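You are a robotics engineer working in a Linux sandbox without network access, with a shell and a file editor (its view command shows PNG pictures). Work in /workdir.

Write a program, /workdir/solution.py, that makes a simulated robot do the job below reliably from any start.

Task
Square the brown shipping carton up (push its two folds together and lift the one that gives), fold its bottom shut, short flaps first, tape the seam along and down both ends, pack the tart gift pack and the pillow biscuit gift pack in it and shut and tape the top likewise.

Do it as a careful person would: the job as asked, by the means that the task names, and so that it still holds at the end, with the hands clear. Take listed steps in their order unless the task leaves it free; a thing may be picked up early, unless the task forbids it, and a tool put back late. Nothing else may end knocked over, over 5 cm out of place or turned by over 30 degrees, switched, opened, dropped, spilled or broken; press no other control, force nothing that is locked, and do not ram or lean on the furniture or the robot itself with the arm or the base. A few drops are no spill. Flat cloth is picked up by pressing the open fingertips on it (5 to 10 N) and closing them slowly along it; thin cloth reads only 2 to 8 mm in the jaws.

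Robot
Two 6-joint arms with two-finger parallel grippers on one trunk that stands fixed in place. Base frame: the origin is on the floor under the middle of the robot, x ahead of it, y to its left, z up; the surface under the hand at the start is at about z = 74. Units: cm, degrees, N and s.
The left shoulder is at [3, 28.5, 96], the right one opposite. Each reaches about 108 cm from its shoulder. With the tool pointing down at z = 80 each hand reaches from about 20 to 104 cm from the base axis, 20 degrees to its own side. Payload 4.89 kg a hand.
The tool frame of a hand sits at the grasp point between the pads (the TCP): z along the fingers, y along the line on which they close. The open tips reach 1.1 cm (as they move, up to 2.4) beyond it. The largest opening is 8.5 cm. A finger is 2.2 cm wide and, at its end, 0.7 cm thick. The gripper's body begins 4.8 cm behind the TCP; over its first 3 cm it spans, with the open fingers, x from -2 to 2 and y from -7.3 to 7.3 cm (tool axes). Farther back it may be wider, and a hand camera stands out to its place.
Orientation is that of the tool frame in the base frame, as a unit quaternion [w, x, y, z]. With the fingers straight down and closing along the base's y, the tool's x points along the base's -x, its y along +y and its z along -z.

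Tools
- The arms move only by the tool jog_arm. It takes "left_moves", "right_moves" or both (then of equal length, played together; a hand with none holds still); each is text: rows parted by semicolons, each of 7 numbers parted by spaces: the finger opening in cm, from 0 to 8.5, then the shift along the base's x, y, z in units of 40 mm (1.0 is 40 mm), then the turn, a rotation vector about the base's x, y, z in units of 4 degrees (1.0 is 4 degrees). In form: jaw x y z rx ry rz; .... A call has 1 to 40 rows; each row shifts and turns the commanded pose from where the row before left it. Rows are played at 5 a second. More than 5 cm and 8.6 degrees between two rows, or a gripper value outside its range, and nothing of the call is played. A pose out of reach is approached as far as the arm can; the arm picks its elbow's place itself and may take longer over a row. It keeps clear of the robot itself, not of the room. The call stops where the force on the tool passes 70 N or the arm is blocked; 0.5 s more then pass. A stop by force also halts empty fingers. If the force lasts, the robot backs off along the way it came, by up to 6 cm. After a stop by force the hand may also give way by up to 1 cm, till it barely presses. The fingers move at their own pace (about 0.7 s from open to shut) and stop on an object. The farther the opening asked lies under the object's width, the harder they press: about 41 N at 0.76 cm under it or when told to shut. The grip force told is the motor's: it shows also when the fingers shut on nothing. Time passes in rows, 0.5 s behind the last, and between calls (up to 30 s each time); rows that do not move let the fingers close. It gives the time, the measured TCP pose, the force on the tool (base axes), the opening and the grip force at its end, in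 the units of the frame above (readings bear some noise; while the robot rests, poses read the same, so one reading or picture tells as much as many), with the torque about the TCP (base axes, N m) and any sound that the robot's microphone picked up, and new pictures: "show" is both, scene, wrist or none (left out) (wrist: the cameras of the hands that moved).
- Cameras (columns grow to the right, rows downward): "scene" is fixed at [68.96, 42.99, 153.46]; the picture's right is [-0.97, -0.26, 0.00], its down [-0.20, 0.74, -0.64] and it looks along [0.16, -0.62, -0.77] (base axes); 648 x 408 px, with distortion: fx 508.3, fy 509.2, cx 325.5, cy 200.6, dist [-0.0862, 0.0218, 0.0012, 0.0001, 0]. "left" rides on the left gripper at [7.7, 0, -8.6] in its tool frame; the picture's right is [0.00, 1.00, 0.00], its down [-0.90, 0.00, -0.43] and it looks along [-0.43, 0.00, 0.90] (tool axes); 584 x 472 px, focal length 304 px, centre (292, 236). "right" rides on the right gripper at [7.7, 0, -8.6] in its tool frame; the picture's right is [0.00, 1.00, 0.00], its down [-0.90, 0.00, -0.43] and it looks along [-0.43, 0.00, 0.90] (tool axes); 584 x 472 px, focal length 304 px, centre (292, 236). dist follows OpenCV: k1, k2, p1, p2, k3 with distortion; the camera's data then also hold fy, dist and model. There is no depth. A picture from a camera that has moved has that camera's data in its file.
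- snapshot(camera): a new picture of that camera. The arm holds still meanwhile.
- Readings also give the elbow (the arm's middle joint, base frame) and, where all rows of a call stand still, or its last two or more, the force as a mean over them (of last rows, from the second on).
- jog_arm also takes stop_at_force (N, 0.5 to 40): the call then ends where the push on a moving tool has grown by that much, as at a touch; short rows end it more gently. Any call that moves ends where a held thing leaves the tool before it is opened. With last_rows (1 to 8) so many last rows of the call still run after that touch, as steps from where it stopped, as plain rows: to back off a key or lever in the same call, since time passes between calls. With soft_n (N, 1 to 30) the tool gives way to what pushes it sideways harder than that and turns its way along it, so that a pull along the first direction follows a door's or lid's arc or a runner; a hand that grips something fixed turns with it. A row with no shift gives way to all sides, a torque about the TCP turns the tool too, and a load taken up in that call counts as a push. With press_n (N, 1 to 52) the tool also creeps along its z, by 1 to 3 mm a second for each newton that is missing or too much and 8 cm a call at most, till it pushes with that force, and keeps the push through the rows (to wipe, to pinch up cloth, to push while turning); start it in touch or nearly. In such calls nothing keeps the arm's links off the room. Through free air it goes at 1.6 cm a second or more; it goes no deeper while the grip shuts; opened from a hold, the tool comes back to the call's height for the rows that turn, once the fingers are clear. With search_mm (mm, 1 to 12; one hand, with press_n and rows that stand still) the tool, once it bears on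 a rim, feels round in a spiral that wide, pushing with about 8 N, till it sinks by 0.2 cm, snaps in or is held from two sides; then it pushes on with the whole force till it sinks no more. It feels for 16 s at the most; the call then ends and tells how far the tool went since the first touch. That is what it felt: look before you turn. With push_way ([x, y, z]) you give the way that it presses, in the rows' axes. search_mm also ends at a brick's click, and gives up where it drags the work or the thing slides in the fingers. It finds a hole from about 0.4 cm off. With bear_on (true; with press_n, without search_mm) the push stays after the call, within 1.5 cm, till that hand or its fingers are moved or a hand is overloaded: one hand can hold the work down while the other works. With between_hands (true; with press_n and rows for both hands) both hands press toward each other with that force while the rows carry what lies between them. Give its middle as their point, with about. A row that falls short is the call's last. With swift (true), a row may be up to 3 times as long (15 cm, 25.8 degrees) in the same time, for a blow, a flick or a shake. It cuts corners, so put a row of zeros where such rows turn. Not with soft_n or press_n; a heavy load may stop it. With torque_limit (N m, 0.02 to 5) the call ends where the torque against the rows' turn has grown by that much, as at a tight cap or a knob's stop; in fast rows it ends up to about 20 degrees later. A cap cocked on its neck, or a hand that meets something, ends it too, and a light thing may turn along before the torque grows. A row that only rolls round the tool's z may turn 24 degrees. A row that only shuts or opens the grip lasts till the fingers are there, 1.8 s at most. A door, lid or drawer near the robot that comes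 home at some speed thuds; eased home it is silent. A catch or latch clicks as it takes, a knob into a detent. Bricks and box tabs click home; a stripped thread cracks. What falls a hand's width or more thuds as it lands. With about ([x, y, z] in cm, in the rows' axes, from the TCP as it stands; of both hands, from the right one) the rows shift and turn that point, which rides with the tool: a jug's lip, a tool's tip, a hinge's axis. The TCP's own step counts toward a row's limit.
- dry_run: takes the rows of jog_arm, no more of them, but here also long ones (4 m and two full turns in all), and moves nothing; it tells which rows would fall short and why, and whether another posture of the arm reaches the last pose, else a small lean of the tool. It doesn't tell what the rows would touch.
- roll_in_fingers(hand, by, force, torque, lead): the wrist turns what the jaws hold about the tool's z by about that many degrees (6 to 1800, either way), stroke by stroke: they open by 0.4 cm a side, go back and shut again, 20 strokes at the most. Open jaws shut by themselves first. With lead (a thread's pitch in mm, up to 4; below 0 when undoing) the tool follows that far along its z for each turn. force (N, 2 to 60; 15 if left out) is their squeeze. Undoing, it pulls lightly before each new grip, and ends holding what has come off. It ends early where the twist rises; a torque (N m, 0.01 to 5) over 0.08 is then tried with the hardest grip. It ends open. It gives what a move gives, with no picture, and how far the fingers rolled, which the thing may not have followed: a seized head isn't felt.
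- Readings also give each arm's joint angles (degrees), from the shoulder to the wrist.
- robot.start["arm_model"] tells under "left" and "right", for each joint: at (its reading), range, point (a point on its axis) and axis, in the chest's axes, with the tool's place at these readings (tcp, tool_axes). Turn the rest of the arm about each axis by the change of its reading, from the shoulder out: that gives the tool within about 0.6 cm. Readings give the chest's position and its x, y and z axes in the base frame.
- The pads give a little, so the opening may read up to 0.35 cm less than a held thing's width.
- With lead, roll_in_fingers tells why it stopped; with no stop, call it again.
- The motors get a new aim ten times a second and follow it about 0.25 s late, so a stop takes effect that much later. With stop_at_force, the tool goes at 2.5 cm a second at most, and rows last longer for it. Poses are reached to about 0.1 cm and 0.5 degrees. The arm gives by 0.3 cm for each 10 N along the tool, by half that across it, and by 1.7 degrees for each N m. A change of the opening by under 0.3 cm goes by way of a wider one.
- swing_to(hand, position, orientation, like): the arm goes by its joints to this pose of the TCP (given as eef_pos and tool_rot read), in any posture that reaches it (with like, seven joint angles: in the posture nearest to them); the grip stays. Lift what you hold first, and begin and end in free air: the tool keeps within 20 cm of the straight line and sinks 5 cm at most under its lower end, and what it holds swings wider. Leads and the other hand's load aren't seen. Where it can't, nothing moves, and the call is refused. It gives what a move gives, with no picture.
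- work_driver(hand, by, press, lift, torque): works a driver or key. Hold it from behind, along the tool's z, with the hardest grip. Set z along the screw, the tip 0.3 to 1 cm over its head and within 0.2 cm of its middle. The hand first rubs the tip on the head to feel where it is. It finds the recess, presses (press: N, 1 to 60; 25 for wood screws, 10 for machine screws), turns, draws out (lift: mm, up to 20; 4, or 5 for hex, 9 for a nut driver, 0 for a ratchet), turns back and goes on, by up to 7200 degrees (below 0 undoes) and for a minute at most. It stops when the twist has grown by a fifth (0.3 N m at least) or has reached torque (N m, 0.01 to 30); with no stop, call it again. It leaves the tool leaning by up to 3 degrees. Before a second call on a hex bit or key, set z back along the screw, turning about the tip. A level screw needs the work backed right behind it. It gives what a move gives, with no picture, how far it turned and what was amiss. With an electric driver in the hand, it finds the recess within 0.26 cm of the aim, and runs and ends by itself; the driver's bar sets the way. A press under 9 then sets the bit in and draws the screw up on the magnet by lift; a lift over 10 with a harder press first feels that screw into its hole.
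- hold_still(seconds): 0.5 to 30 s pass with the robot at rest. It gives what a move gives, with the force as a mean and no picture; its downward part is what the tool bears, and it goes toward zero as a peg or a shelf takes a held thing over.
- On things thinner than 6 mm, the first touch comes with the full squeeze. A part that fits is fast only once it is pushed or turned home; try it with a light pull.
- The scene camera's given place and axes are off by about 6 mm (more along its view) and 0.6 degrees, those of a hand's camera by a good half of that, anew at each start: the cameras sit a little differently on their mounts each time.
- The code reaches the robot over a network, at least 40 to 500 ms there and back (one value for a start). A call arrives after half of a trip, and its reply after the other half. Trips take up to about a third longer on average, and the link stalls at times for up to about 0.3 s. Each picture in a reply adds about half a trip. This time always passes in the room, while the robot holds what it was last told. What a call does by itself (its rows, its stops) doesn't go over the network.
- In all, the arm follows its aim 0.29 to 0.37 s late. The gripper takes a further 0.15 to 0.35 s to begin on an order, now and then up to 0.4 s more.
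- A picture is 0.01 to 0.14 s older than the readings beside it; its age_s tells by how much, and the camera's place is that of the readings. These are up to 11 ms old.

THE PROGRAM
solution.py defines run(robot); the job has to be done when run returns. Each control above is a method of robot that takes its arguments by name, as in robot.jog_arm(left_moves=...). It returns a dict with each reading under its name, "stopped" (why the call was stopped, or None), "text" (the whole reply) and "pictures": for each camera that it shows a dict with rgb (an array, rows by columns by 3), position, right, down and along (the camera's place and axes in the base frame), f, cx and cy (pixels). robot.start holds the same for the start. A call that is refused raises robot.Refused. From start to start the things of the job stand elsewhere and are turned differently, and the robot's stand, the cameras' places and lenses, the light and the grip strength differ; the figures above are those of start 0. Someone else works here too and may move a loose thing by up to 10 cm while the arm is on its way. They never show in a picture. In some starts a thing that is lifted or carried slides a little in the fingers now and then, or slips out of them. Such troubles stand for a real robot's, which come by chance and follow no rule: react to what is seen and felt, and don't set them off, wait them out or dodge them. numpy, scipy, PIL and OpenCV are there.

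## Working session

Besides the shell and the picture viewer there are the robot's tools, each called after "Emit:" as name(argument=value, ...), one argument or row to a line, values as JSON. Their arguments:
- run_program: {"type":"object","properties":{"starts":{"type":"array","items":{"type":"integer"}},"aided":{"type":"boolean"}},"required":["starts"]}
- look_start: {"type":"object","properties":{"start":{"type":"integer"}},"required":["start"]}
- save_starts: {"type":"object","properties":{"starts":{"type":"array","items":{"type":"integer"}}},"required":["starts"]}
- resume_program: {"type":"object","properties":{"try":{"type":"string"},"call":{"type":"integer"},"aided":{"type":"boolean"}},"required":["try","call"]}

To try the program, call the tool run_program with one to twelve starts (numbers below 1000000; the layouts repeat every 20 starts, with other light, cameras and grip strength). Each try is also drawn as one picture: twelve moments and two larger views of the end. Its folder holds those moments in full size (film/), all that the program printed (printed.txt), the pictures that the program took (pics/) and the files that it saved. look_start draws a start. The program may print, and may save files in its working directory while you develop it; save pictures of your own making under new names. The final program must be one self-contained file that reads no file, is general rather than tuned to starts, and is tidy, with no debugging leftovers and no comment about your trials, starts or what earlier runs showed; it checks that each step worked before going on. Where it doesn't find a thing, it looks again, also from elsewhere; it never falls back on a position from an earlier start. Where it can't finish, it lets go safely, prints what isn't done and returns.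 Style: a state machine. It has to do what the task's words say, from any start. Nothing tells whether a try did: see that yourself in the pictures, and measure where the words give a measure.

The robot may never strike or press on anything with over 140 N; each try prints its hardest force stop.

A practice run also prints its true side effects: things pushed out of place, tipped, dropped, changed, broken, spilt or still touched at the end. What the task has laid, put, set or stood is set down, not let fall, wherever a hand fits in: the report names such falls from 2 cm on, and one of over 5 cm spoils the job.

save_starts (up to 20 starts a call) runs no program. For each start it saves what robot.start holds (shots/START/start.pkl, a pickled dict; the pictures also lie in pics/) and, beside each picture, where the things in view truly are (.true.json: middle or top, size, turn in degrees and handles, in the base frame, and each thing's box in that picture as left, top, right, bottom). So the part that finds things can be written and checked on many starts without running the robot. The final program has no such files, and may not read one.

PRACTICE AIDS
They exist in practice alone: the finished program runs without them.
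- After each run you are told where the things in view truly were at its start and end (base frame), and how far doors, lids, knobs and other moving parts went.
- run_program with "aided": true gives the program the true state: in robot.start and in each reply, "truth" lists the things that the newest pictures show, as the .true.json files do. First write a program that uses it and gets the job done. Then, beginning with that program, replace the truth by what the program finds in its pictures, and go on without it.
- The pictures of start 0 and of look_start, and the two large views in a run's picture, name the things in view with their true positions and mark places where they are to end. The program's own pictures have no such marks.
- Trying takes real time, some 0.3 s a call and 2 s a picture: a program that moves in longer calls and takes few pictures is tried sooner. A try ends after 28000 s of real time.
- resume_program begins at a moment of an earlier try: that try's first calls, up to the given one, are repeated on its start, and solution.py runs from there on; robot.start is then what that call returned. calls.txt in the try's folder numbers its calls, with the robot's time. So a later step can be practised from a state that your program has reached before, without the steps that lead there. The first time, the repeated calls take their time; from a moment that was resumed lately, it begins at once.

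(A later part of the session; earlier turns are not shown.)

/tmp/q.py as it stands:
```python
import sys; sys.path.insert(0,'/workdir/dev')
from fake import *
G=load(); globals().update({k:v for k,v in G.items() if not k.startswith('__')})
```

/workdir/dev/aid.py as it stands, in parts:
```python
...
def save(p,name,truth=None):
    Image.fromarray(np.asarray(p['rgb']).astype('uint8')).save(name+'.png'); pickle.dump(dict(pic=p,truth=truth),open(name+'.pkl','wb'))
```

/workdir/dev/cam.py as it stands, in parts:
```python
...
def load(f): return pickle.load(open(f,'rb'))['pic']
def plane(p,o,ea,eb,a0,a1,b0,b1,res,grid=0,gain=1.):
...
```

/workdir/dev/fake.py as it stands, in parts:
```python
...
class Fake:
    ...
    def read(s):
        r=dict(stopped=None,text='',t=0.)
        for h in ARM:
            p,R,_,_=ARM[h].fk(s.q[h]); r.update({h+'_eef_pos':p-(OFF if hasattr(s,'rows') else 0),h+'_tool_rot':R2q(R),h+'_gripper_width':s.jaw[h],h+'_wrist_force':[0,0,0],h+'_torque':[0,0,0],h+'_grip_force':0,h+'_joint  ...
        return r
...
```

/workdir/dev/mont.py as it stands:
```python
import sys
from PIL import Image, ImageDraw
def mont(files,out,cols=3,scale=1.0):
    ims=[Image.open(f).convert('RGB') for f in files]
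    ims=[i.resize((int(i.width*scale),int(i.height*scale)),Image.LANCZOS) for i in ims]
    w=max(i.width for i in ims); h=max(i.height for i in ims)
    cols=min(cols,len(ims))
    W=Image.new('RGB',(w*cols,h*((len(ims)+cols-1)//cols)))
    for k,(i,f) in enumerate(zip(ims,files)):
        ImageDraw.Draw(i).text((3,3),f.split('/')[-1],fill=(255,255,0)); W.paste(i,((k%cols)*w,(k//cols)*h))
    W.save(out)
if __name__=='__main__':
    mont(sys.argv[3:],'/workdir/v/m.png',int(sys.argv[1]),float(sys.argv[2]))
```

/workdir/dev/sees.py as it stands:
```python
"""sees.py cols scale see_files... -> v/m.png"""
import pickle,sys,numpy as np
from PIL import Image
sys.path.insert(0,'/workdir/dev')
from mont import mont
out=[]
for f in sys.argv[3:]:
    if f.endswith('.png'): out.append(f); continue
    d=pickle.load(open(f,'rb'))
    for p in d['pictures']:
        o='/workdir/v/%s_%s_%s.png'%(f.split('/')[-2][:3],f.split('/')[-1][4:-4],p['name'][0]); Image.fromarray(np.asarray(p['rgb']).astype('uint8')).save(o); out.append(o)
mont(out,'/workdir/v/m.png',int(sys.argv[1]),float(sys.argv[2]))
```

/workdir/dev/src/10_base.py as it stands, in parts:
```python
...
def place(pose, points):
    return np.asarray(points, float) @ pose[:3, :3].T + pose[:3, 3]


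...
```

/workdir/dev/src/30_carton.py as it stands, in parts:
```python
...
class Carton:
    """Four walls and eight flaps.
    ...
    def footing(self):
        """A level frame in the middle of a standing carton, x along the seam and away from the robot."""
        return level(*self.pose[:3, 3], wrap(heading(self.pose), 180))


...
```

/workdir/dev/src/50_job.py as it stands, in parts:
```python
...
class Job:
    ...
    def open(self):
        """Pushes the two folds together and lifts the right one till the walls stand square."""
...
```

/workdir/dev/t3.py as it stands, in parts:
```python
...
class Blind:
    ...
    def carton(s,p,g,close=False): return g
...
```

Emit:
run_program(
  starts=[22,25,12],
  aided=true,
)

```text
start 22: the program ran to its end; ended at 765 s after 287 calls; force stops 0; side effects: none; picture: runs/032_start22/film.png
truly, at the start (base frame, cm): brown shipping carton middle [65.5, -19.4, 74.2], turned -90.0 degrees; tart gift pack middle [59.0, -0.4, 75.9], turned 1.0 degrees; brown shipping carton inside top [61.0, -19.4, 81.3], turned -90.0 degrees; pillow biscuit gift pack middle [77.1, -0.5, 75.9], turned -107.0 degrees; brown shipping carton back bottom flap middle [56.9, -33.4, 75.1], turned to 0.0 degrees (shut 90.0, open 0.0); brown shipping carton back wall middle [65.5, -33.4, 75.1], turned to 178.0 degrees (shut 90.0, open 0.0); brown shipping carton back top flap middle [74.1, -33.4, 75.1], turned to 0.0 degrees (shut 90.0, open 0.0); blue tape gun middle [64.3, -54.5, 76.9], turned 2.0 degrees; brown shipping carton front bottom flap middle [56.9, -19.4, 74.2], turned to 0.0 degrees (shut 90.0, open 0.0); brown shipping carton left bottom flap middle [57.3, -16.4, 74.8], turned to 0.0 degrees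 (shut 90.0, open 0.0); brown shipping carton left wall middle [65.5, -16.4, 74.8], turned to 2.0 degrees (shut 90.0, open 0.0); brown shipping carton front top flap middle [74.1, -19.4, 74.2], turned to 0.0 degrees (shut 90.0, open 0.0); brown shipping carton left top flap middle [73.7, -16.4, 74.8], turned to 0.0 degrees (shut 90.0, open 0.0)
truly, at the end (base frame, cm): brown shipping carton middle [63.4, -28.4, 79.2], turned 150.0 degrees; brown shipping carton right top flap middle [61.3, -18.8, 83.9], turned to 90.0 degrees (shut 90.0, open 0.0); brown shipping carton front top flap middle [65.2, -25.3, 84.3], turned to 90.3 degrees (shut 90.0, open 0.0); brown shipping carton back top flap middle [68.7, -19.0, 84.3], turned to 90.3 degrees (shut 90.0, open 0.0); brown shipping carton right wall middle [58.2, -17.0, 79.2], turned to 89.2 degrees (shut 90.0, open 0.0); brown shipping carton back wall middle [70.5, -15.9, 79.2], turned to 90.8 degrees (shut 90.0, open 0.0); brown shipping carton left top flap middle [72.7, -25.5, 83.9], turned to 90.0 degrees (shut 90.0, open 0.0); brown shipping carton left wall middle [75.8, -27.3, 79.2], turned to 89.2 degrees (shut 90.0, open 0.0); blue tape gun middle [64.7, -54.9, 76.9], turned -8.0 degrees
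truly, parts that move: brown shipping carton back bottom flap turns from 90 (shut) to 0 (open) degrees: 0 at the start, 0 to 90.3 on the way, 90 at the end; brown shipping carton back wall turns from 90 (shut) to 0 (open) degrees: 178 at the start, 45 to 178 on the way, 90.8 at the end; brown shipping carton back top flap turns from 90 (shut) to 0 (open) degrees: 0 at the start, -52.4 to 90.3 on the way, 90.3 at the end; brown shipping carton front bottom flap turns from 90 (shut) to 0 (open) degrees: 0 at the start, 0 to 90.3 on the way, 90 at the end; brown shipping carton left bottom flap turns from 90 (shut) to 0 (open) degrees: 0 at the start, -28.1 to 143 on the way, 89.7 at the end; brown shipping carton left wall turns from 90 (shut) to 0 (open) degrees: 2 at the start, 2 to 135 on the way, 89.2 at the end; brown shipping carton front top flap turns from 90 (shut) to 0 (open) degrees: 0 at the start, -55.3 to 90.3 on the way, 90.3 at the end; brown shipping carton left top flap turns from 90 (shut) to 0 (open) degrees: 0 at the start, 0 to 136.2 on the way, 90 at the end
  !123  heard: snap
TROUBLE take pack the pillow pack has been moved
#191 end: ang [88.2] Bb=90 Bt=-26 Fb=90 Ft=-28 Lb=90 Rb=90 K [ 65.7 -23.   79.2] x[-0.99  0.11 -0.  ] z[-0. -0. -1.]
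{'tart gift pack': ([71.3, -23.6, 76.6], -94.0, 0), 'pillow biscuit gift pack': ([67.9, -3.0, 75.9], -106.0, 0)}
  !276  heard: snap, rip, snap

start 25: the program ran to its end; ended at 816 s after 310 calls; force stops 0; side effects: none; picture: runs/032_start25/film.png
truly, at the start (base frame, cm): brown shipping carton middle [75.2, -24.7, 74.2], turned -1.0 degrees; tart gift pack middle [70.9, -0.8, 75.9], turned 73.0 degrees; brown shipping carton inside top [75.1, -29.2, 81.3], turned -1.0 degrees; pillow biscuit gift pack middle [88.9, -1.4, 75.9], turned 69.0 degrees; brown shipping carton left bottom flap middle [72.0, -32.9, 74.8], turned to 0.0 degrees (shut 90.0, open 0.0); brown shipping carton front bottom flap middle [75.0, -33.3, 74.2], turned to 0.0 degrees (shut 90.0, open 0.0); brown shipping carton left wall middle [72.2, -24.7, 74.8], turned to 2.0 degrees (shut 90.0, open 0.0); blue tape gun middle [79.3, -54.5, 76.9], turned 2.0 degrees; brown shipping carton back bottom flap middle [89.0, -33.7, 75.1], turned to 0.0 degrees (shut 90.0, open 0.0); brown shipping carton left top flap middle [72.4, -16.4, 74.8], turned to 0.0 degrees (shut 90.0, open 0.0); brown shipping carton front top flap middle [75.4, -16.1, 74.2], turned to 0.0 degrees (shut 90.0, open 0.0); brown shipping carton back wall middle [89.2, -25.0, 75.1], turned to 178.0 degrees (shut 90.0, open 0.0); brown shipping carton back top flap middle [89.4, -16.4, 75.1], turned to 0.0 degrees (shut 90.0, open 0.0); brown shipping carton right top flap middle [92.4, -16.9, 74.4], turned to -0.0 degrees (shut 90.0, open 0.0)
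truly, at the end (base frame, cm): brown shipping carton middle [68.7, -27.9, 79.2], turned 147.0 degrees; brown shipping carton right top flap middle [67.0, -18.1, 83.9], turned to 90.0 degrees (shut 90.0, open 0.0); brown shipping carton front top flap middle [70.7, -24.9, 84.3], turned to 90.2 degrees (shut 90.0, open 0.0); brown shipping carton back top flap middle [74.5, -18.7, 84.3], turned to 90.3 degrees (shut 90.0, open 0.0); brown shipping carton right wall middle [64.0, -16.2, 79.2], turned to 89.2 degrees (shut 90.0, open 0.0); brown shipping carton left top flap middle [78.1, -25.5, 83.9], turned to 90.0 degrees (shut 90.0, open 0.0); brown shipping carton back wall middle [76.4, -15.7, 79.2], turned to 90.8 degrees (shut 90.0, open 0.0); brown shipping carton left wall middle [81.1, -27.4, 79.2], turned to 89.2 degrees (shut 90.0, open 0.0); blue tape gun middle [78.7, -54.7, 76.9], turned -8.0 degrees
truly, parts that move: brown shipping carton left bottom flap turns from 90 (shut) to 0 (open) degrees: 0 at the start, -28 to 145.2 on the way, 89.7 at the end; brown shipping carton front bottom flap turns from 90 (shut) to 0 (open) degrees: 0 at the start, -0.9 to 90.3 on the way, 90 at the end; brown shipping carton left wall turns from 90 (shut) to 0 (open) degrees: 2 at the start, 2 to 135 on the way, 89.2 at the end; brown shipping carton back bottom flap turns from 90 (shut) to 0 (open) degrees: 0 at the start, -0.9 to 90.3 on the way, 90 at the end; brown shipping carton left top flap turns from 90 (shut) to 0 (open) degrees: 0 at the start, 0 to 136.3 on the way, 90 at the end; brown shipping carton front top flap turns from 90 (shut) to 0 (open) degrees: 0 at the start, -54.6 to 90.3 on the way, 90.2 at the end; brown shipping carton back wall turns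 from 90 (shut) to 0 (open) degrees: 178 at the start, 45 to 178 on the way, 90.8 at the end; brown shipping carton back top flap turns from 90 (shut) to 0 (open) degrees: 0 at the start, -54.5 to 90.3 on the way, 90.3 at the end
  !149  heard: snap
  !246  left hand out of reach, approached as far as the arm can: row 1 (row 1: the arm can't take that pose from this posture; short by 0.0 cm and 3.0 degrees)
  !269  heard: snap, rip
  !297  heard: rip, snap, rip
  !299  heard: rip, snap

start 12: the program ran to its end; ended at 824 s after 297 calls; force stops 0; side effects: none; picture: runs/032_start12/film.png
truly, at the start (base frame, cm): brown shipping carton middle [81.9, -6.7, 74.2], turned -69.0 degrees; tart gift pack middle [64.7, 12.2, 75.9], turned 125.0 degrees; brown shipping carton inside top [77.8, -8.3, 81.3], turned -69.0 degrees; pillow biscuit gift pack middle [91.6, 14.9, 75.9], turned -8.0 degrees; brown shipping carton left bottom flap middle [73.2, -6.9, 74.8], turned to 0.0 degrees (shut 90.0, open 0.0); brown shipping carton front bottom flap middle [73.9, -9.8, 74.2], turned to 0.0 degrees (shut 90.0, open 0.0); brown shipping carton back bottom flap middle [78.9, -22.9, 75.1], turned to 0.0 degrees (shut 90.0, open 0.0); blue tape gun middle [74.4, -39.5, 76.9], turned 2.0 degrees
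truly, at the end (base frame, cm): brown shipping carton middle [65.0, -14.1, 79.2], turned 155.0 degrees; brown shipping carton right top flap middle [62.0, -4.6, 83.9], turned to 90.0 degrees (shut 90.0, open 0.0); brown shipping carton front top flap middle [66.5, -10.8, 84.3], turned to 90.3 degrees (shut 90.0, open 0.0); brown shipping carton back top flap middle [69.4, -4.2, 84.3], turned to 90.3 degrees (shut 90.0, open 0.0); brown shipping carton right wall middle [58.8, -3.1, 79.2], turned to 88.9 degrees (shut 90.0, open 0.0); brown shipping carton back wall middle [70.9, -1.0, 79.2], turned to 91.1 degrees (shut 90.0, open 0.0); brown shipping carton left top flap middle [73.9, -10.4, 83.9], turned to 90.0 degrees (shut 90.0, open 0.0); brown shipping carton left wall middle [77.2, -11.9, 79.2], turned to 88.9 degrees (shut 90.0, open 0.0); blue tape gun middle [75.3, -39.4, 76.9], turned -8.0 degrees
truly, parts that move: brown shipping carton left bottom flap turns from 90 (shut) to 0 (open) degrees: 0 at the start, -27.9 to 145.2 on the way, 89.8 at the end; brown shipping carton front bottom flap turns from 90 (shut) to 0 (open) degrees: 0 at the start, -1.1 to 90.4 on the way, 90 at the end; brown shipping carton back bottom flap turns from 90 (shut) to 0 (open) degrees: 0 at the start, -1.1 to 90.3 on the way, 90 at the end; brown shipping carton left wall turns from 90 (shut) to 0 (open) degrees: 2 at the start, 2 to 135 on the way, 88.9 at the end; brown shipping carton left top flap turns from 90 (shut) to 0 (open) degrees: 0 at the start, 0 to 137.1 on the way, 90 at the end; brown shipping carton front top flap turns from 90 (shut) to 0 (open) degrees: 0 at the start, -53.7 to 90.4 on the way, 90.3 at the end; brown shipping carton back wall turns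 from 90 (shut) to 0 (open) degrees: 178 at the start, 45 to 178 on the way, 91.1 at the end; brown shipping carton back top flap turns from 90 (shut) to 0 (open) degrees: 0 at the start, -53.7 to 90.4 on the way, 90.3 at the end
  !139  heard: snap
  !286  heard: snap, rip, rip, snap
```

View /workdir/runs/032_start25/film.png

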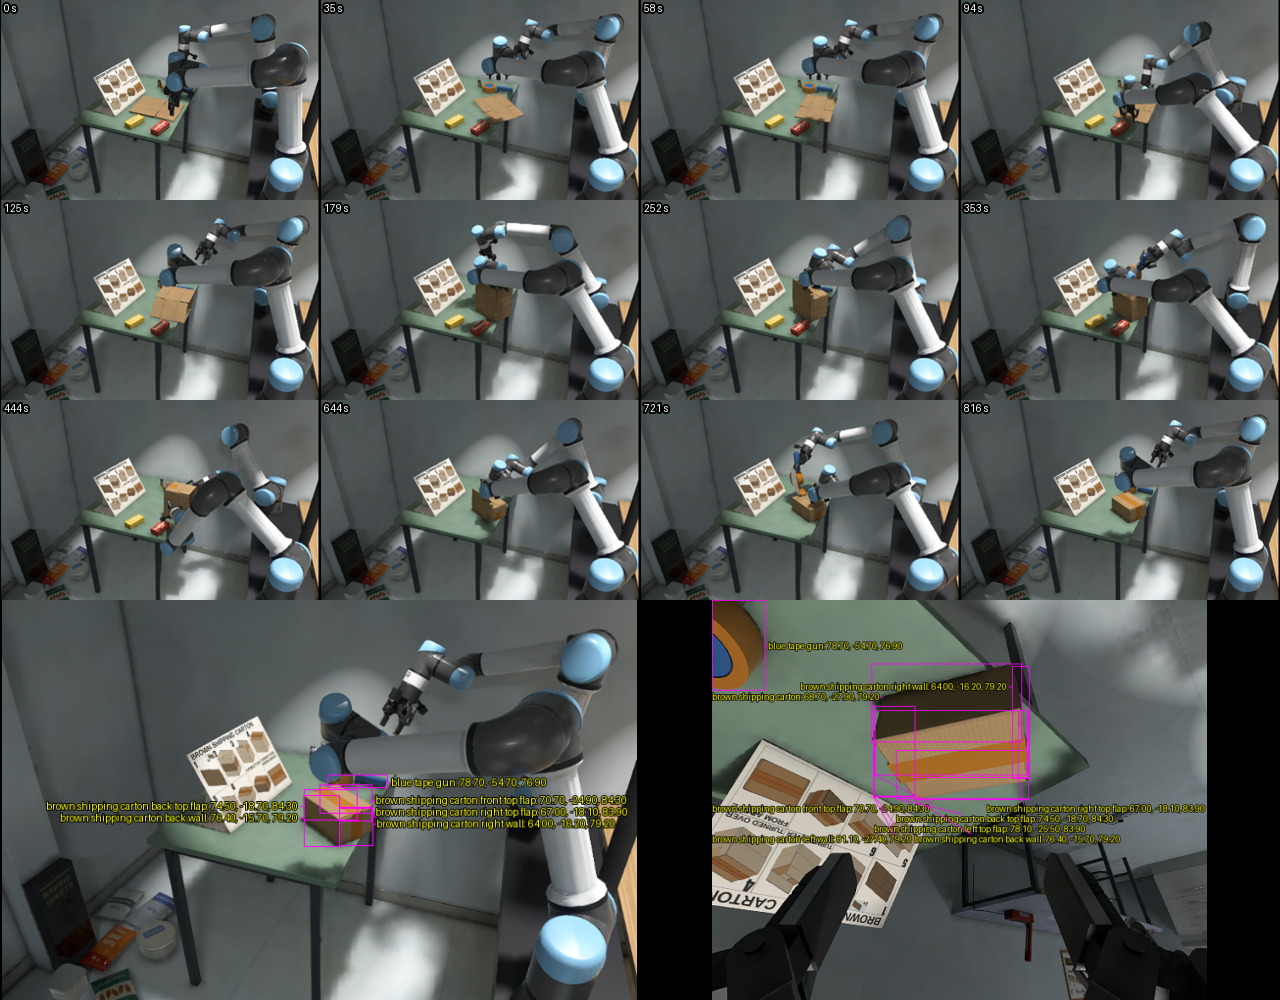

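```bash
cd /workdir; grep -v '^#' runs/032_start25/log.txt | cut -c1-150 | sed -n '8,200p'
```

```text
held [-0.18 -0.09  6.03] [-0.51 -0.01 11.02]
== take gun @106 t268
== tape far end @113 t286
grip 35.4 (array([ 0.22, -0.  ,  0.05]), array([ 0.  , -0.57, -0.  ]))
roll [ 11.7  -5.  -30. ] [-0.7  0.1  0.2] [0.8 0.  0. ]  2.19 T0.34
roll [ 11.7  -5.  -30. ] [-4.5  0.1  0.2] [0.31 0.   0.  ] rip 2.19 T0.78
roll [ 11.7  -3.  -30. ] [-4.2  0.4  0.5] [0.21 0.   0.  ] rip 2.19 T0.80
roll [ 11.7  -3.  -30. ] [-5.6  0.2  0.2] [0.07 0.   0.  ]  2.19 T0.97
roll [ 11.7  -1.1 -30. ] [-4.7  0.5  0.6] [0.07 0.   0.  ] rip 2.19 T0.86
roll [ 11.7  -0.3 -30. ] [-5.3  0.5 -3.5] [-0.02  0.    0.  ] rip 2.19 T0.33
roll [ 11.7   0.2 -30. ] [-3.   0.2 -0.2] [-0.02  0.    0.  ]  2.19 T0.47
roll [ 11.7   0.6 -30. ] [-0.2  0.1  0. ] [-0.02  0.    0.  ]  2.19 T0.06
roll [  9.9   1.4 -10. ] [-0.9  0.4 -7.7] [-0.02  0.   -0.2 ]  2.19 T0.49
== tape seam @129 t323
roll [ 7.5  1.4 -8.5] [-1.1  0.4 -6.7] [-0.02  0.   -0.19] rip 2.19 T0.36
roll [ 5.   1.4 -6. ] [-1.3  0.  -8.8] [-0.02  0.   -0.22] rip 2.19 T0.35
roll [ 2.5  1.4 -3.5] [-1.1 -0.1 -8.4] [-0.02  0.   -0.18] rip, rip 2.19 T0.26
roll [-1.   1.4  0. ] [-0.5  0.4 -4.2] [-0.02  0.   -0.14] rip, rip 2.19 T0.29
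roll [-1.   1.4  0. ] [-0.2  0.  -7.6] [-0.02  0.   -0.24]  2.19 T0.38
roll [-4.   1.4 24.8] [-8.5 -1.4 -3. ] [-0.02  0.   -0.24] rip 2.19 T1.55
roll [-4.   1.4 24.8] [-7.5 -0.6 -4.9] [-0.02  0.   -0.42]  2.19 T1.50
roll [-4.   1.4 24.8] [-7.1 -0.3 -7.7] [-0.02  0.   -0.52]  2.19 T1.63
roll [-6.5  1.4 45.4] [-0.9  0.3 -8.6] [-0.02  0.   -0.51] rip, rip 2.3 T0.97
roll [-9.   1.4 66. ] [-1.  -0.2 -8.4] [-0.02  0.   -0.43] rip 2.3 T1.18
== tape near end @141 t368
roll [-10.    1.4  66. ] [-0.9 -0.1 -7.2] [-0.02  0.   -0.33] rip 2.3 T1.01
roll [-10.5   1.4  66. ] [ 1.1  0.  -7.6] [-0.02  0.   -0.33]  2.3 T0.88
roll [-11.    1.4  66. ] [ 0.6 -0.3 -0.4] [-0.02  0.   -0.33]  2.22 T0.35
roll [-11.7  -1.6  66. ] [ 6.6  0.9 -1.8] [ 0.43  0.   -0.33] rip 2.22 T0.93
roll [-11.7  -3.2  66. ] [ 6.1  0.  -2. ] [ 0.36  0.   -0.33]  2.22 T0.72
roll [-11.7  -5.   66. ] [ 5.9 -0.4 -1.8] [ 0.32  0.   -0.33] rip 2.22 T0.64
  !149  heard: snap
== put gun back @151 t391
== check seam @157 t410
== turn over @160 t413
clamp 7.339349565982648 [ 6.04 10.09 -0.07] [ -6.02 -10.12  -0.54]
clamp 7.339349565982648 [ 1.37  9.28 -0.75] [-1.7  -9.33 -0.18]
== turn over @172 t438
clamp 7.440610116655034 [-0.95 11.82 -0.26] [  1.1  -10.32   3.13]
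clamp 7.440610116655034 [-1.95  8.91  1.3 ] [ 1.7  -9.22 -2.3 ]
== spread @184 t464
== take pack @190 t478
pack 5.49 [ 0.15  0.   -1.02] 36.2
== put pack @200 t498
put 0.0892964742517961 [ 0.3 -0.8  0.8]
== take pack @206 t522
pack 5.79 [-0.16  0.23 -1.29] 35.9
== put pack @216 t546
put 0.13999999999998636 [-0.3  0.6  1.1]
== align @222 t566
== fold short @225 t572
== fold long @233 t611
  !246  left hand out of reach, approached as far as the arm can: row 1 (row 1: the arm can't take that pose from this posture; short by 0.0 cm and 3.
held [ 1.33 -2.18  5.17] [-1.77 -1.93 16.75]
== take gun @251 t659
== tape far end @258 t676
grip 34.6 (array([ 0.27, -0.  , -0.45]), array([0.  , 0.24, 0.  ]))
roll [ 11.7  -5.  -30. ] [-0.   0.1 -0.1] [0.8 0.  0. ]  2.47 T0.07
roll [ 11.7  -5.  -30. ] [-2.5 -0.2  0.2] [0.26 0.   0.  ]  2.47 T0.44
roll [ 11.7  -5.  -30. ] [-3.7 -0.3 -0.2] [-0.05  0.    0.  ]  2.47 T0.65
roll [ 11.7  -5.  -30. ] [-5.  -0.4 -0.4] [-0.23  0.    0.  ] rip 2.47 T0.87
  !269  heard: snap, rip
roll [ 11.7  -3.  -30. ] [-4.7  0.   0.8] [-0.28  0.    0.  ] snap, rip 2.47 T0.95
roll [ 11.7  -1.1 -30. ] [-6.3 -0.6  0.6] [-0.37  0.    0.  ] rip 2.47 T1.14
roll [ 11.7  -0.3 -30. ] [-5.4 -0.2  0.6] [-0.3  0.   0. ] rip 2.47 T1.06
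roll [ 11.7   0.2 -30. ] [-5.6 -0.2  0.5] [-0.3  0.   0. ]  2.47 T1.07
roll [ 11.7   0.6 -30. ] [-5.3 -0.5  0.7] [-0.3  0.   0. ]  2.47 T1.06
roll [ 11.7   1.  -30. ] [-5.2 -0.3 -1.7] [-0.3  0.   0. ] rip 2.47 T0.66
roll [ 11.7   1.5 -30. ] [-1.2 -0.3 -0.5] [-0.3  0.   0. ]  2.47 T0.24
roll [  9.9   1.4 -10. ] [ -1.3   0.2 -11.5] [-0.3  0.   0.7]  2.45 T0.51
== tape seam @277 t718
roll [ 7.5  1.4 -8.5] [-0.8 -0.2 -8.8] [-0.3   0.    0.88] rip 2.45 T0.36
roll [ 5.   1.4 -6. ] [-1.  -0.4 -8.3] [-0.3   0.    0.94] rip, rip 2.45 T0.32
roll [ 2.5  1.4 -3.5] [-0.6 -0.1 -6.6] [-0.3   0.    0.97] rip 2.45 T0.27
roll [-1.   1.4  0. ] [-0.3 -0.1 -7.2] [-0.3   0.    0.94] rip, rip 2.45 T0.22
roll [-4.   1.4 24.8] [-6.3 -0.7 -2.6] [-0.3   0.    0.93] rip, rip 2.45 T0.45
roll [-4.   1.4 24.8] [-7.  -1.8 -3.2] [-0.3   0.    0.73]  2.45 T1.26
roll [-4.   1.4 24.8] [-6.2 -1.3 -5.8] [-0.3   0.    0.56]  2.45 T1.28
roll [-4.   1.4 24.8] [ -4.   -0.4 -10. ] [-0.3   0.    0.49] rip 2.45 T1.17
roll [-6.5  1.4 45.4] [-1.  -0.1 -7.7] [-0.3   0.    0.59] rip 2.38 T0.87
roll [-9.   1.4 66. ] [ 0.2  0.1 -7.4] [-0.3  0.   0.6] rip, rip 2.38 T1.09
== tape near end @289 t765
roll [-10.    1.4  66. ] [-0.7  0.1 -6.7] [-0.3  0.   0.6]  2.38 T0.95
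roll [-10.5   1.4  66. ] [ 3.3 -0.2 -7. ] [-0.3  0.   0.6]  2.38 T0.41
roll [-11.    1.4  66. ] [ 1.1 -0.4 -1.6] [-0.3  0.   0.6]  2.38 T0.21
roll [-11.5   1.4  66. ] [ 0.  -0.   0.2] [-0.3  0.   0.6]  2.38 T0.38
roll [-11.7  -1.6  66. ] [ 4.9 -0.  -0.8] [-0.35  0.    0.6 ] rip 2.36 T0.72
roll [-11.7  -3.2  66. ] [ 6.4 -0.1 -1.9] [-0.3  0.   0.6] rip 2.36 T0.69
  !297  heard: rip, snap, rip
roll [-11.7  -5.   66. ] [ 4.4  0.  -1.4] [-0.35  0.    0.6 ] rip, snap, rip 2.36 T0.55
roll [-11.7  -5.   66. ] [ 6.9  0.3 -2.2] [-0.27  0.    0.6 ]  2.36 T0.71
  !299  heard: rip, snap
== put gun back @301 t791
== check seam @307 t812
== finish @310 t815
```

```bash
cd /workdir; for s in 22 12; do echo ---$s; grep -v '^#' runs/032_start$s/log.txt | grep -E 'grip|held|roll \[ ?-?(4\.|11.7  -5|1\. )|heard|^pack|^put' | cut -c1-110; done; ls runs/032_start25/*.pkl | tr '\n' ' ' | sed 's/runs.032_start25.//g'; python3 dev/sees.py 3 0.9 $(ls runs/032_start25/see_*carton.pkl | tail -1) $(ls runs/032_start22/see_*carton.pkl | tail -1) $(ls runs/032_start12/see_*carton.pkl | tail -1)
```

```text
---22
held [0.66 0.11 7.51] [-0.57 -0.25 12.66]
grip 37.0 (array([-0.08,  0.  ,  0.2 ]), array([-0.  , -1.52,  0.  ]))
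roll [ 11.7  -5.  -30. ] [-1.1 -0.3 -0.1] [0.8 0.  0. ]  2.2 T0.31
roll [ 11.7  -5.  -30. ] [-4.3  0.   0.1] [0.35 0.   0.  ] rip 2.2 T0.95
roll [ 11.7  -5.  -30. ] [-4.5  0.1  0.6] [0.22 0.   0.  ]  2.2 T0.90
roll [-1.   1.4  0. ] [-0.7 -0.2 -9.2] [ 0.05  0.   -0.24] rip, rip 2.2 T0.16
roll [-4.   1.4 24.8] [-7.  -0.6 -3.8] [ 0.05  0.   -0.19] rip 2.2 T1.41
roll [-4.   1.4 24.8] [-6.1 -0.3 -6.8] [ 0.05  0.   -0.35]  2.2 T1.42
roll [-11.7  -5.   66. ] [ 4.8  0.  -1.2] [ 0.41  0.   -0.07] rip 2.2 T0.63
  !123  heard: snap
pack 5.47 [-0.26  0.29 -1.08] 36.0
put 0.029296474251793825 [ 0.7 -0.1  0.5]
pack 5.44 [ 0.   -0.02 -1.12] 36.9
put 0.09999999999999432 [ 0.1 -0.6  0.7]
held [ 0.7  -1.23  6.38] [-2.97 -2.64 17.84]
grip 37.2 (array([-0.06,  0.  ,  0.04]), array([-0.  , -0.44,  0.  ]))
roll [ 11.7  -5.  -30. ] [-0.2 -0.2 -0.3] [0.8 0.  0. ]  2.22 T0.17
roll [ 11.7  -5.  -30. ] [-4.4  0.1 -0.6] [0.25 0.   0.  ] rip 2.22 T0.80
roll [ 11.7  -5.  -30. ] [-5.5 -0.  -0.2] [0.13 0.   0.  ]  2.22 T0.92
roll [-1.   1.4  0. ] [-1.   0.2 -8.2] [-0.07  0.    0.02] rip, rip 2.22 T0.17
roll [-4.   1.4 24.8] [-1.  -0.1 -8.8] [-0.07  0.    0.04] rip, rip 2.22 T0.45
roll [-11.7  -5.   66. ] [ 5.8  0.3 -2. ] [0.17 0.   0.33] rip 2.22 T0.69
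  !276  heard: snap, rip, snap
---12
held [ 0.84 -1.7   6.62] [ 0.37 -0.45 11.46]
grip 43.6 (array([ 0.27, -0.  ,  0.33]), array([-0.  ,  0.33,  0.  ]))
roll [ 11.7  -5.  -30. ] [-0.1 -0.1  0.1] [0.8 0.  0. ]  2.21 T0.21
roll [ 11.7  -5.  -30. ] [-3.8 -0.1 -0. ] [0.26 0.   0.  ]  2.21 T0.63
roll [ 11.7  -5.  -30. ] [-4.5  0.1 -0.2] [0.08 0.   0.  ] rip 2.21 T0.89
roll [ 11.7  -5.  -30. ] [-4.6  0.   0.5] [-0.03  0.    0.  ]  2.21 T0.97
roll [-1.   1.4  0. ] [-0.6 -0.1 -9.4] [-0.22  0.   -0.05] rip, rip 2.21 T0.25
roll [-4.   1.4 24.8] [-6.8 -0.5 -2. ] [-0.22  0.    0.  ] rip 2.21 T1.24
roll [-4.   1.4 24.8] [-5.4  0.7 -6. ] [-0.22  0.   -0.21]  2.21 T1.20
roll [-11.7  -5.   66. ] [ 5.8 -0.6 -1.8] [ 0.12  0.   -0.25] rip 2.21 T0.65
  !139  heard: snap
pack 5.48 [-0.47  0.15 -0.79] 43.6
put 0.11929647425179724 [1.  1.  0.9]
pack 5.72 [-0.16 -0.02 -1.22] 43.9
put -1.4210854715202004e-14 [0.1 0.2 0.4]
held [ 1.22 -0.37  6.82] [-3.78 -2.14 13.92]
grip 44.2 (array([-0.17,  0.  ,  0.15]), array([0.  , 0.04, 0.  ]))
roll [ 11.7  -5.  -30. ] [-1.7 -0.5  0. ] [0.8 0.  0. ]  2.2 T0.43
roll [ 11.7  -5.  -30. ] [-4.2 -0.7 -0.2] [0.4 0.  0. ] rip 2.2 T0.72
roll [ 11.7  -5.  -30. ] [-5.   0.2 -0.3] [0.26 0.   0.  ]  2.2 T0.88
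roll [-1.   1.4  0. ] [-0.9 -0.3 -8.5] [ 0.11  0.   -0.04] rip, rip 2.2 T0.22
roll [-4.   1.4 24.8] [-7.5 -0.3 -3.3] [ 0.11  0.   -0.01] rip 2.2 T1.44
roll [-4.   1.4 24.8] [-6.6  0.3 -5.9] [ 0.11  0.   -0.18]  2.2 T1.39
roll [-4.   1.4 24.8] [-6.6  0.5 -7.3] [ 0.11  0.   -0.25]  2.2 T1.44
roll [-11.7  -5.   66. ] [ 3.5  0.2 -1.5] [ 0.44  0.   -0.06] rip 2.2 T0.58
roll [-11.7  -5.   66. ] [ 5.6  0.3 -1.6] [ 0.59  0.   -0.06]  2.2 T0.75
  !286  heard: snap, rip, rip, snap
see_004_all.pkl see_008_carton.pkl see_011_glance.pkl see_019_carton.pkl see_022_glance.pkl see_030_carton.pkl see_033_glance.pkl see_041_carton.pkl see_045_glance.pkl see_058_carton.pkl see_061_glance.pkl see_080_carton.pkl see_083_glance.pkl see_091_carton.pkl see_093_glance.pkl see_098_carton.pkl see_106_carton.pkl see_108_gun.pkl see_110_gun.pkl see_116_held.pkl see_160_carton.pkl see_163_glance.pkl see_172_carton.pkl see_175_glance.pkl see_184_carton.pkl see_187_glance.pkl see_193_carton.pkl see_195_pack.pkl see_197_pack.pkl see_202_pack.pkl see_209_carton.pkl see_211_pack.pkl see_213_pack.pkl see_218_pack.pkl see_225_carton.pkl see_228_glance.pkl see_236_carton.pkl see_238_glance.pkl see_243_carton.pkl see_251_carton.pkl see_253_gun.pkl see_255_gun.pkl see_261_held.pkl see_310_carton.pkl state_106.pkl state_113.pkl state_129.pkl state_141.pkl state_151.pkl state_157.pkl state_160.pkl state_172.pkl state_184.pkl state_190.pkl state_200.pkl state_206.pkl state_216.pkl state_222.pkl state_225.pkl state_233.pkl state_251.pkl state_258.pkl state_277.pkl state_289.pkl state_301.pkl state_307.pkl state_310.pkl state_41.pkl state_5.pkl state_55.pkl state_77.pkl state_80.pkl state_88.pkl 
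```

View /workdir/v/m.png

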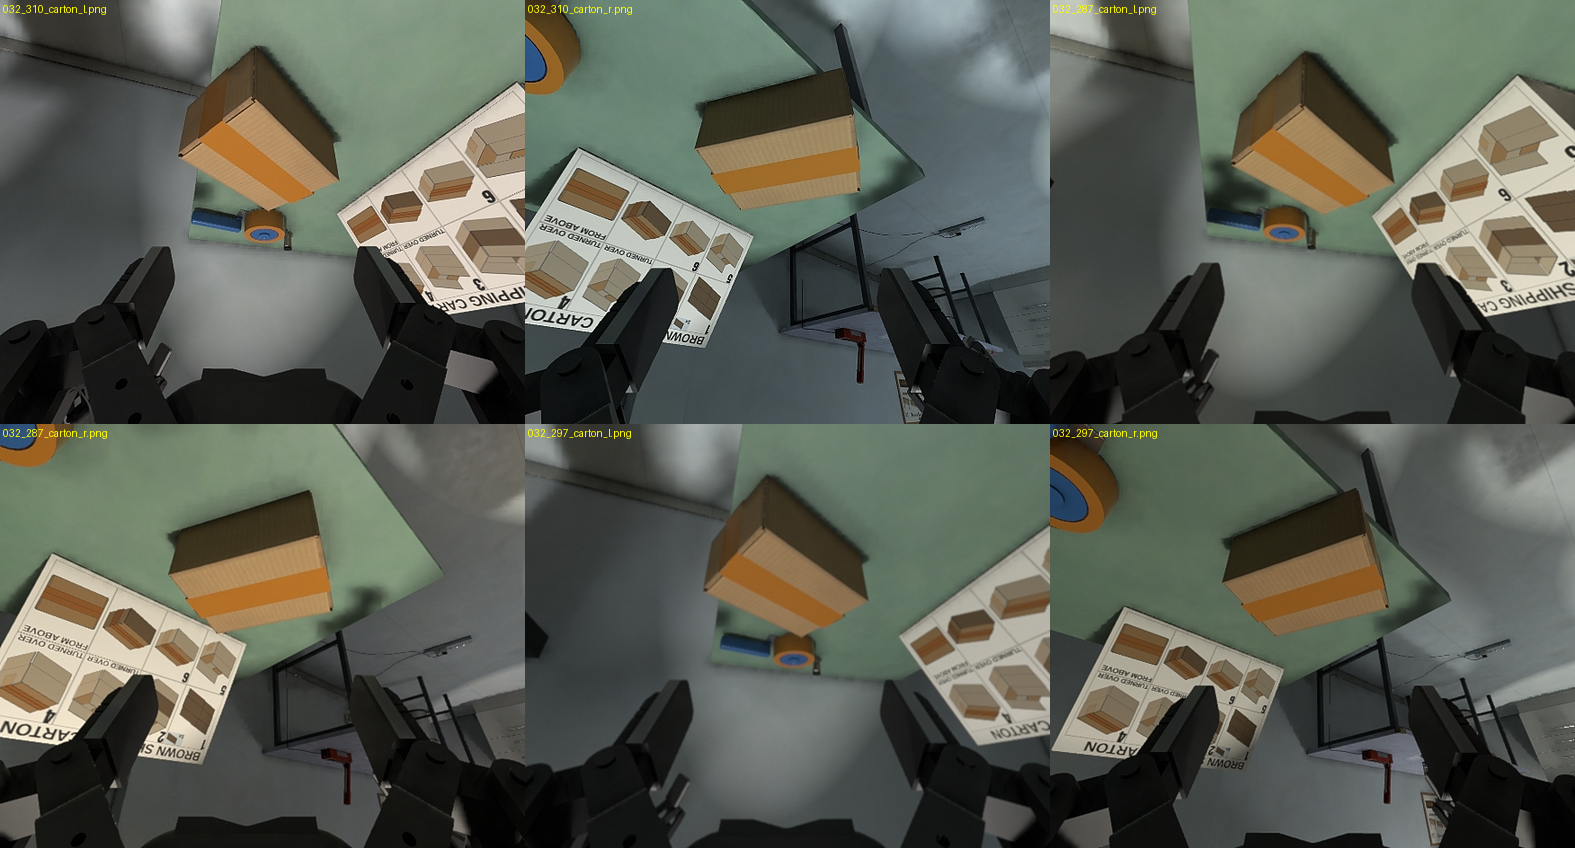

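```bash
cd /workdir; python3 - <<'E'
exec(open('/tmp/q.py').read())
from cam import *
from PIL import Image
import glob
rows=[]
for st in ('25','22','12'):
    fs=sorted(glob.glob('runs/032_start%s/see_*carton.pkl'%st)); 
    sel=[f for f in fs if pickle.load(open(f,'rb'))['state']=='check seam']
    row=[]
    for f in sel:
        d=pickle.load(open(f,'rb')); F=Carton(*d['guess']).footing()
        p=d['pictures'][0]
        row.append(plane(p,place(F,[-10.35,0,0]),-F[:3,1],Z,-8,8,-6,6,.05,1,1.8))
        row.append(plane(p,place(F,[0,0,5.2]),F[:3,0],F[:3,1],-11,11,-6,6,.05,0,1))
    rows.append(np.hstack(row))
Image.fromarray(np.vstack(rows)).save('v/m.png')
E
```

```text
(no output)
```

View /workdir/v/m.png

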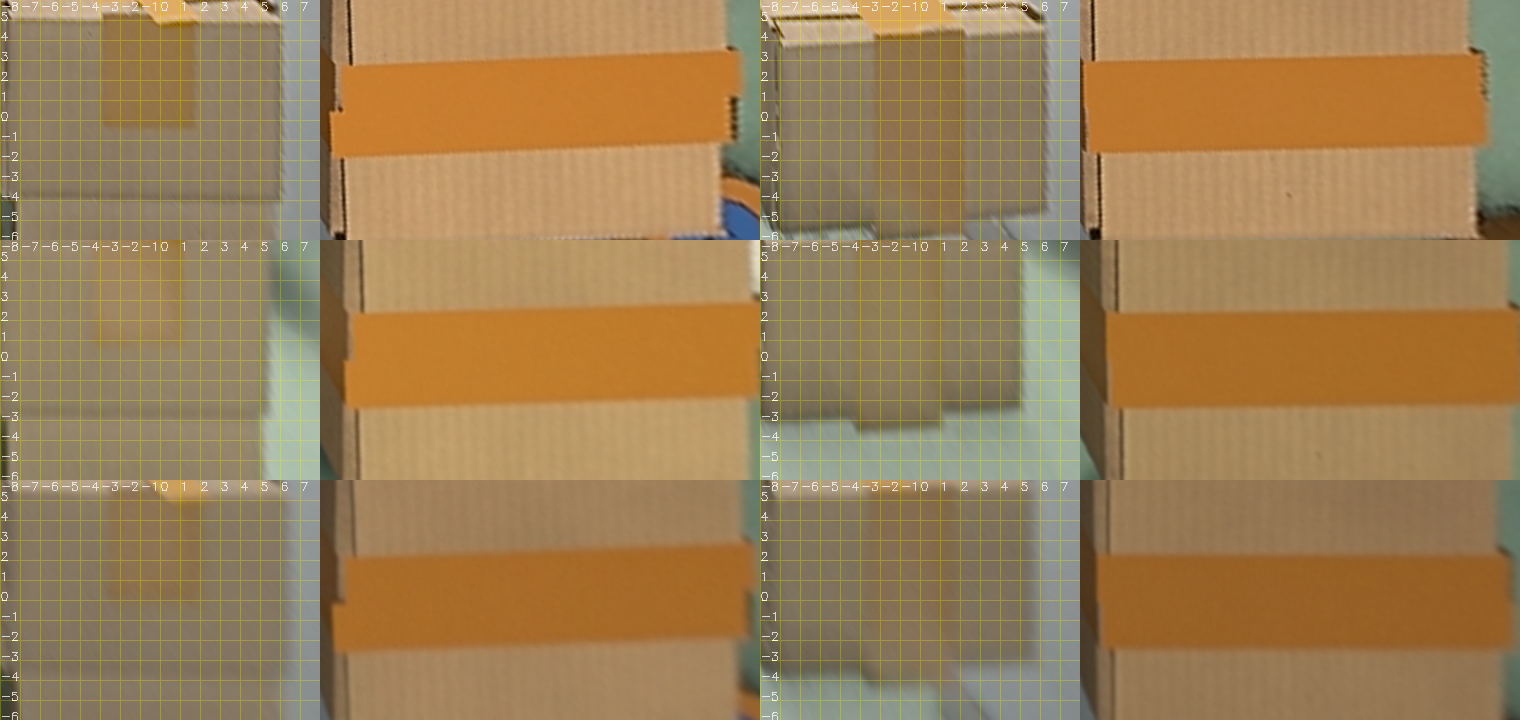

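```bash
cd /workdir; python3 - <<'E'
from PIL import Image
import numpy as np
ims=[]
for f,b in (('v/032_310_carton_l.png',(180,40,330,190)),('v/032_287_carton_l.png',(190,50,340,200)),('v/032_297_carton_l.png',(185,45,335,195))):
    a=np.array(Image.open(f).crop(b).resize((520,520),Image.BICUBIC))/255.
    ims.append((a**.55*255).astype('uint8'))
Image.fromarray(np.hstack(ims)).save('v/m.png')
E
sed -n 268,280p runs/032_start22/calls.txt; grep -n -B8 -A2 '!276' runs/032_start22/log.txt | cut -c1-120;  grep -n -B8 -A2 '!286' runs/032_start12/log.txt | cut -c1-120
```

```text
268 718.8 s jog_arm
269 720.9 s jog_arm
270 722.6 s jog_arm
271 724.4 s jog_arm
272 726.5 s jog_arm
273 728.6 s jog_arm
274 731.0 s jog_arm
275 733.3 s jog_arm
276 736.8 s jog_arm
277 739.7 s jog_arm
278 742.2 s jog_arm
279 745.1 s jog_arm
280 746.7 s jog_arm
100-roll [-9.   1.4 66. ] [-0.3  0.2 -9.1] [-0.07  0.    0.16] rip, rip 2.22 T1.23
101-== tape near end @268 t719
102-roll [-10.    1.4  66. ] [ 0.   0.1 -7.3] [-0.07  0.    0.33]  2.22 T0.90
103-roll [-10.5   1.4  66. ] [ 2.6  0.1 -5.5] [-0.07  0.    0.33]  2.22 T0.17
104-roll [-11.    1.4  66. ] [-0.1  0.2 -0.3] [-0.07  0.    0.33]  2.22 T0.41
105-roll [-11.7  -1.6  66. ] [ 7.7  0.6 -1.3] [0.38 0.   0.33] rip 2.22 T1.07
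106-roll [-11.7  -3.2  66. ] [ 6.4  0.5 -2.4] [0.23 0.   0.33] rip 2.22 T0.71
107-roll [-11.7  -5.   66. ] [ 5.8  0.3 -2. ] [0.17 0.   0.33] rip 2.22 T0.69
108:  !276  heard: snap, rip, snap
109-== put gun back @278 t742
110-== check seam @284 t762
102-roll [-10.    1.4  66. ] [-0.2 -0.  -8.4] [ 0.11  0.   -0.06]  2.2 T1.10
103-roll [-10.5   1.4  66. ] [ 3.9 -0.2 -6. ] [ 0.11  0.   -0.06]  2.2 T0.28
104-roll [-11.    1.4  66. ] [ 0.5 -0.4 -0.6] [ 0.11  0.   -0.06]  2.2 T0.41
105-roll [-11.7  -1.6  66. ] [ 8.5  1.1 -2.4] [ 0.56  0.   -0.06] rip 2.2 T0.98
106-roll [-11.7  -3.2  66. ] [ 3.  -0.3 -1.2] [ 0.35  0.   -0.06] rip 2.2 T0.52
107-roll [-11.7  -3.2  66. ] [ 6.9  0.6 -2.5] [ 0.54  0.   -0.06]  2.2 T0.75
108-roll [-11.7  -5.   66. ] [ 3.5  0.2 -1.5] [ 0.44  0.   -0.06] rip 2.2 T0.58
109-roll [-11.7  -5.   66. ] [ 5.6  0.3 -1.6] [ 0.59  0.   -0.06]  2.2 T0.75
110:  !286  heard: snap, rip, rip, snap
111-== put gun back @288 t800
112-== check seam @294 t820
```

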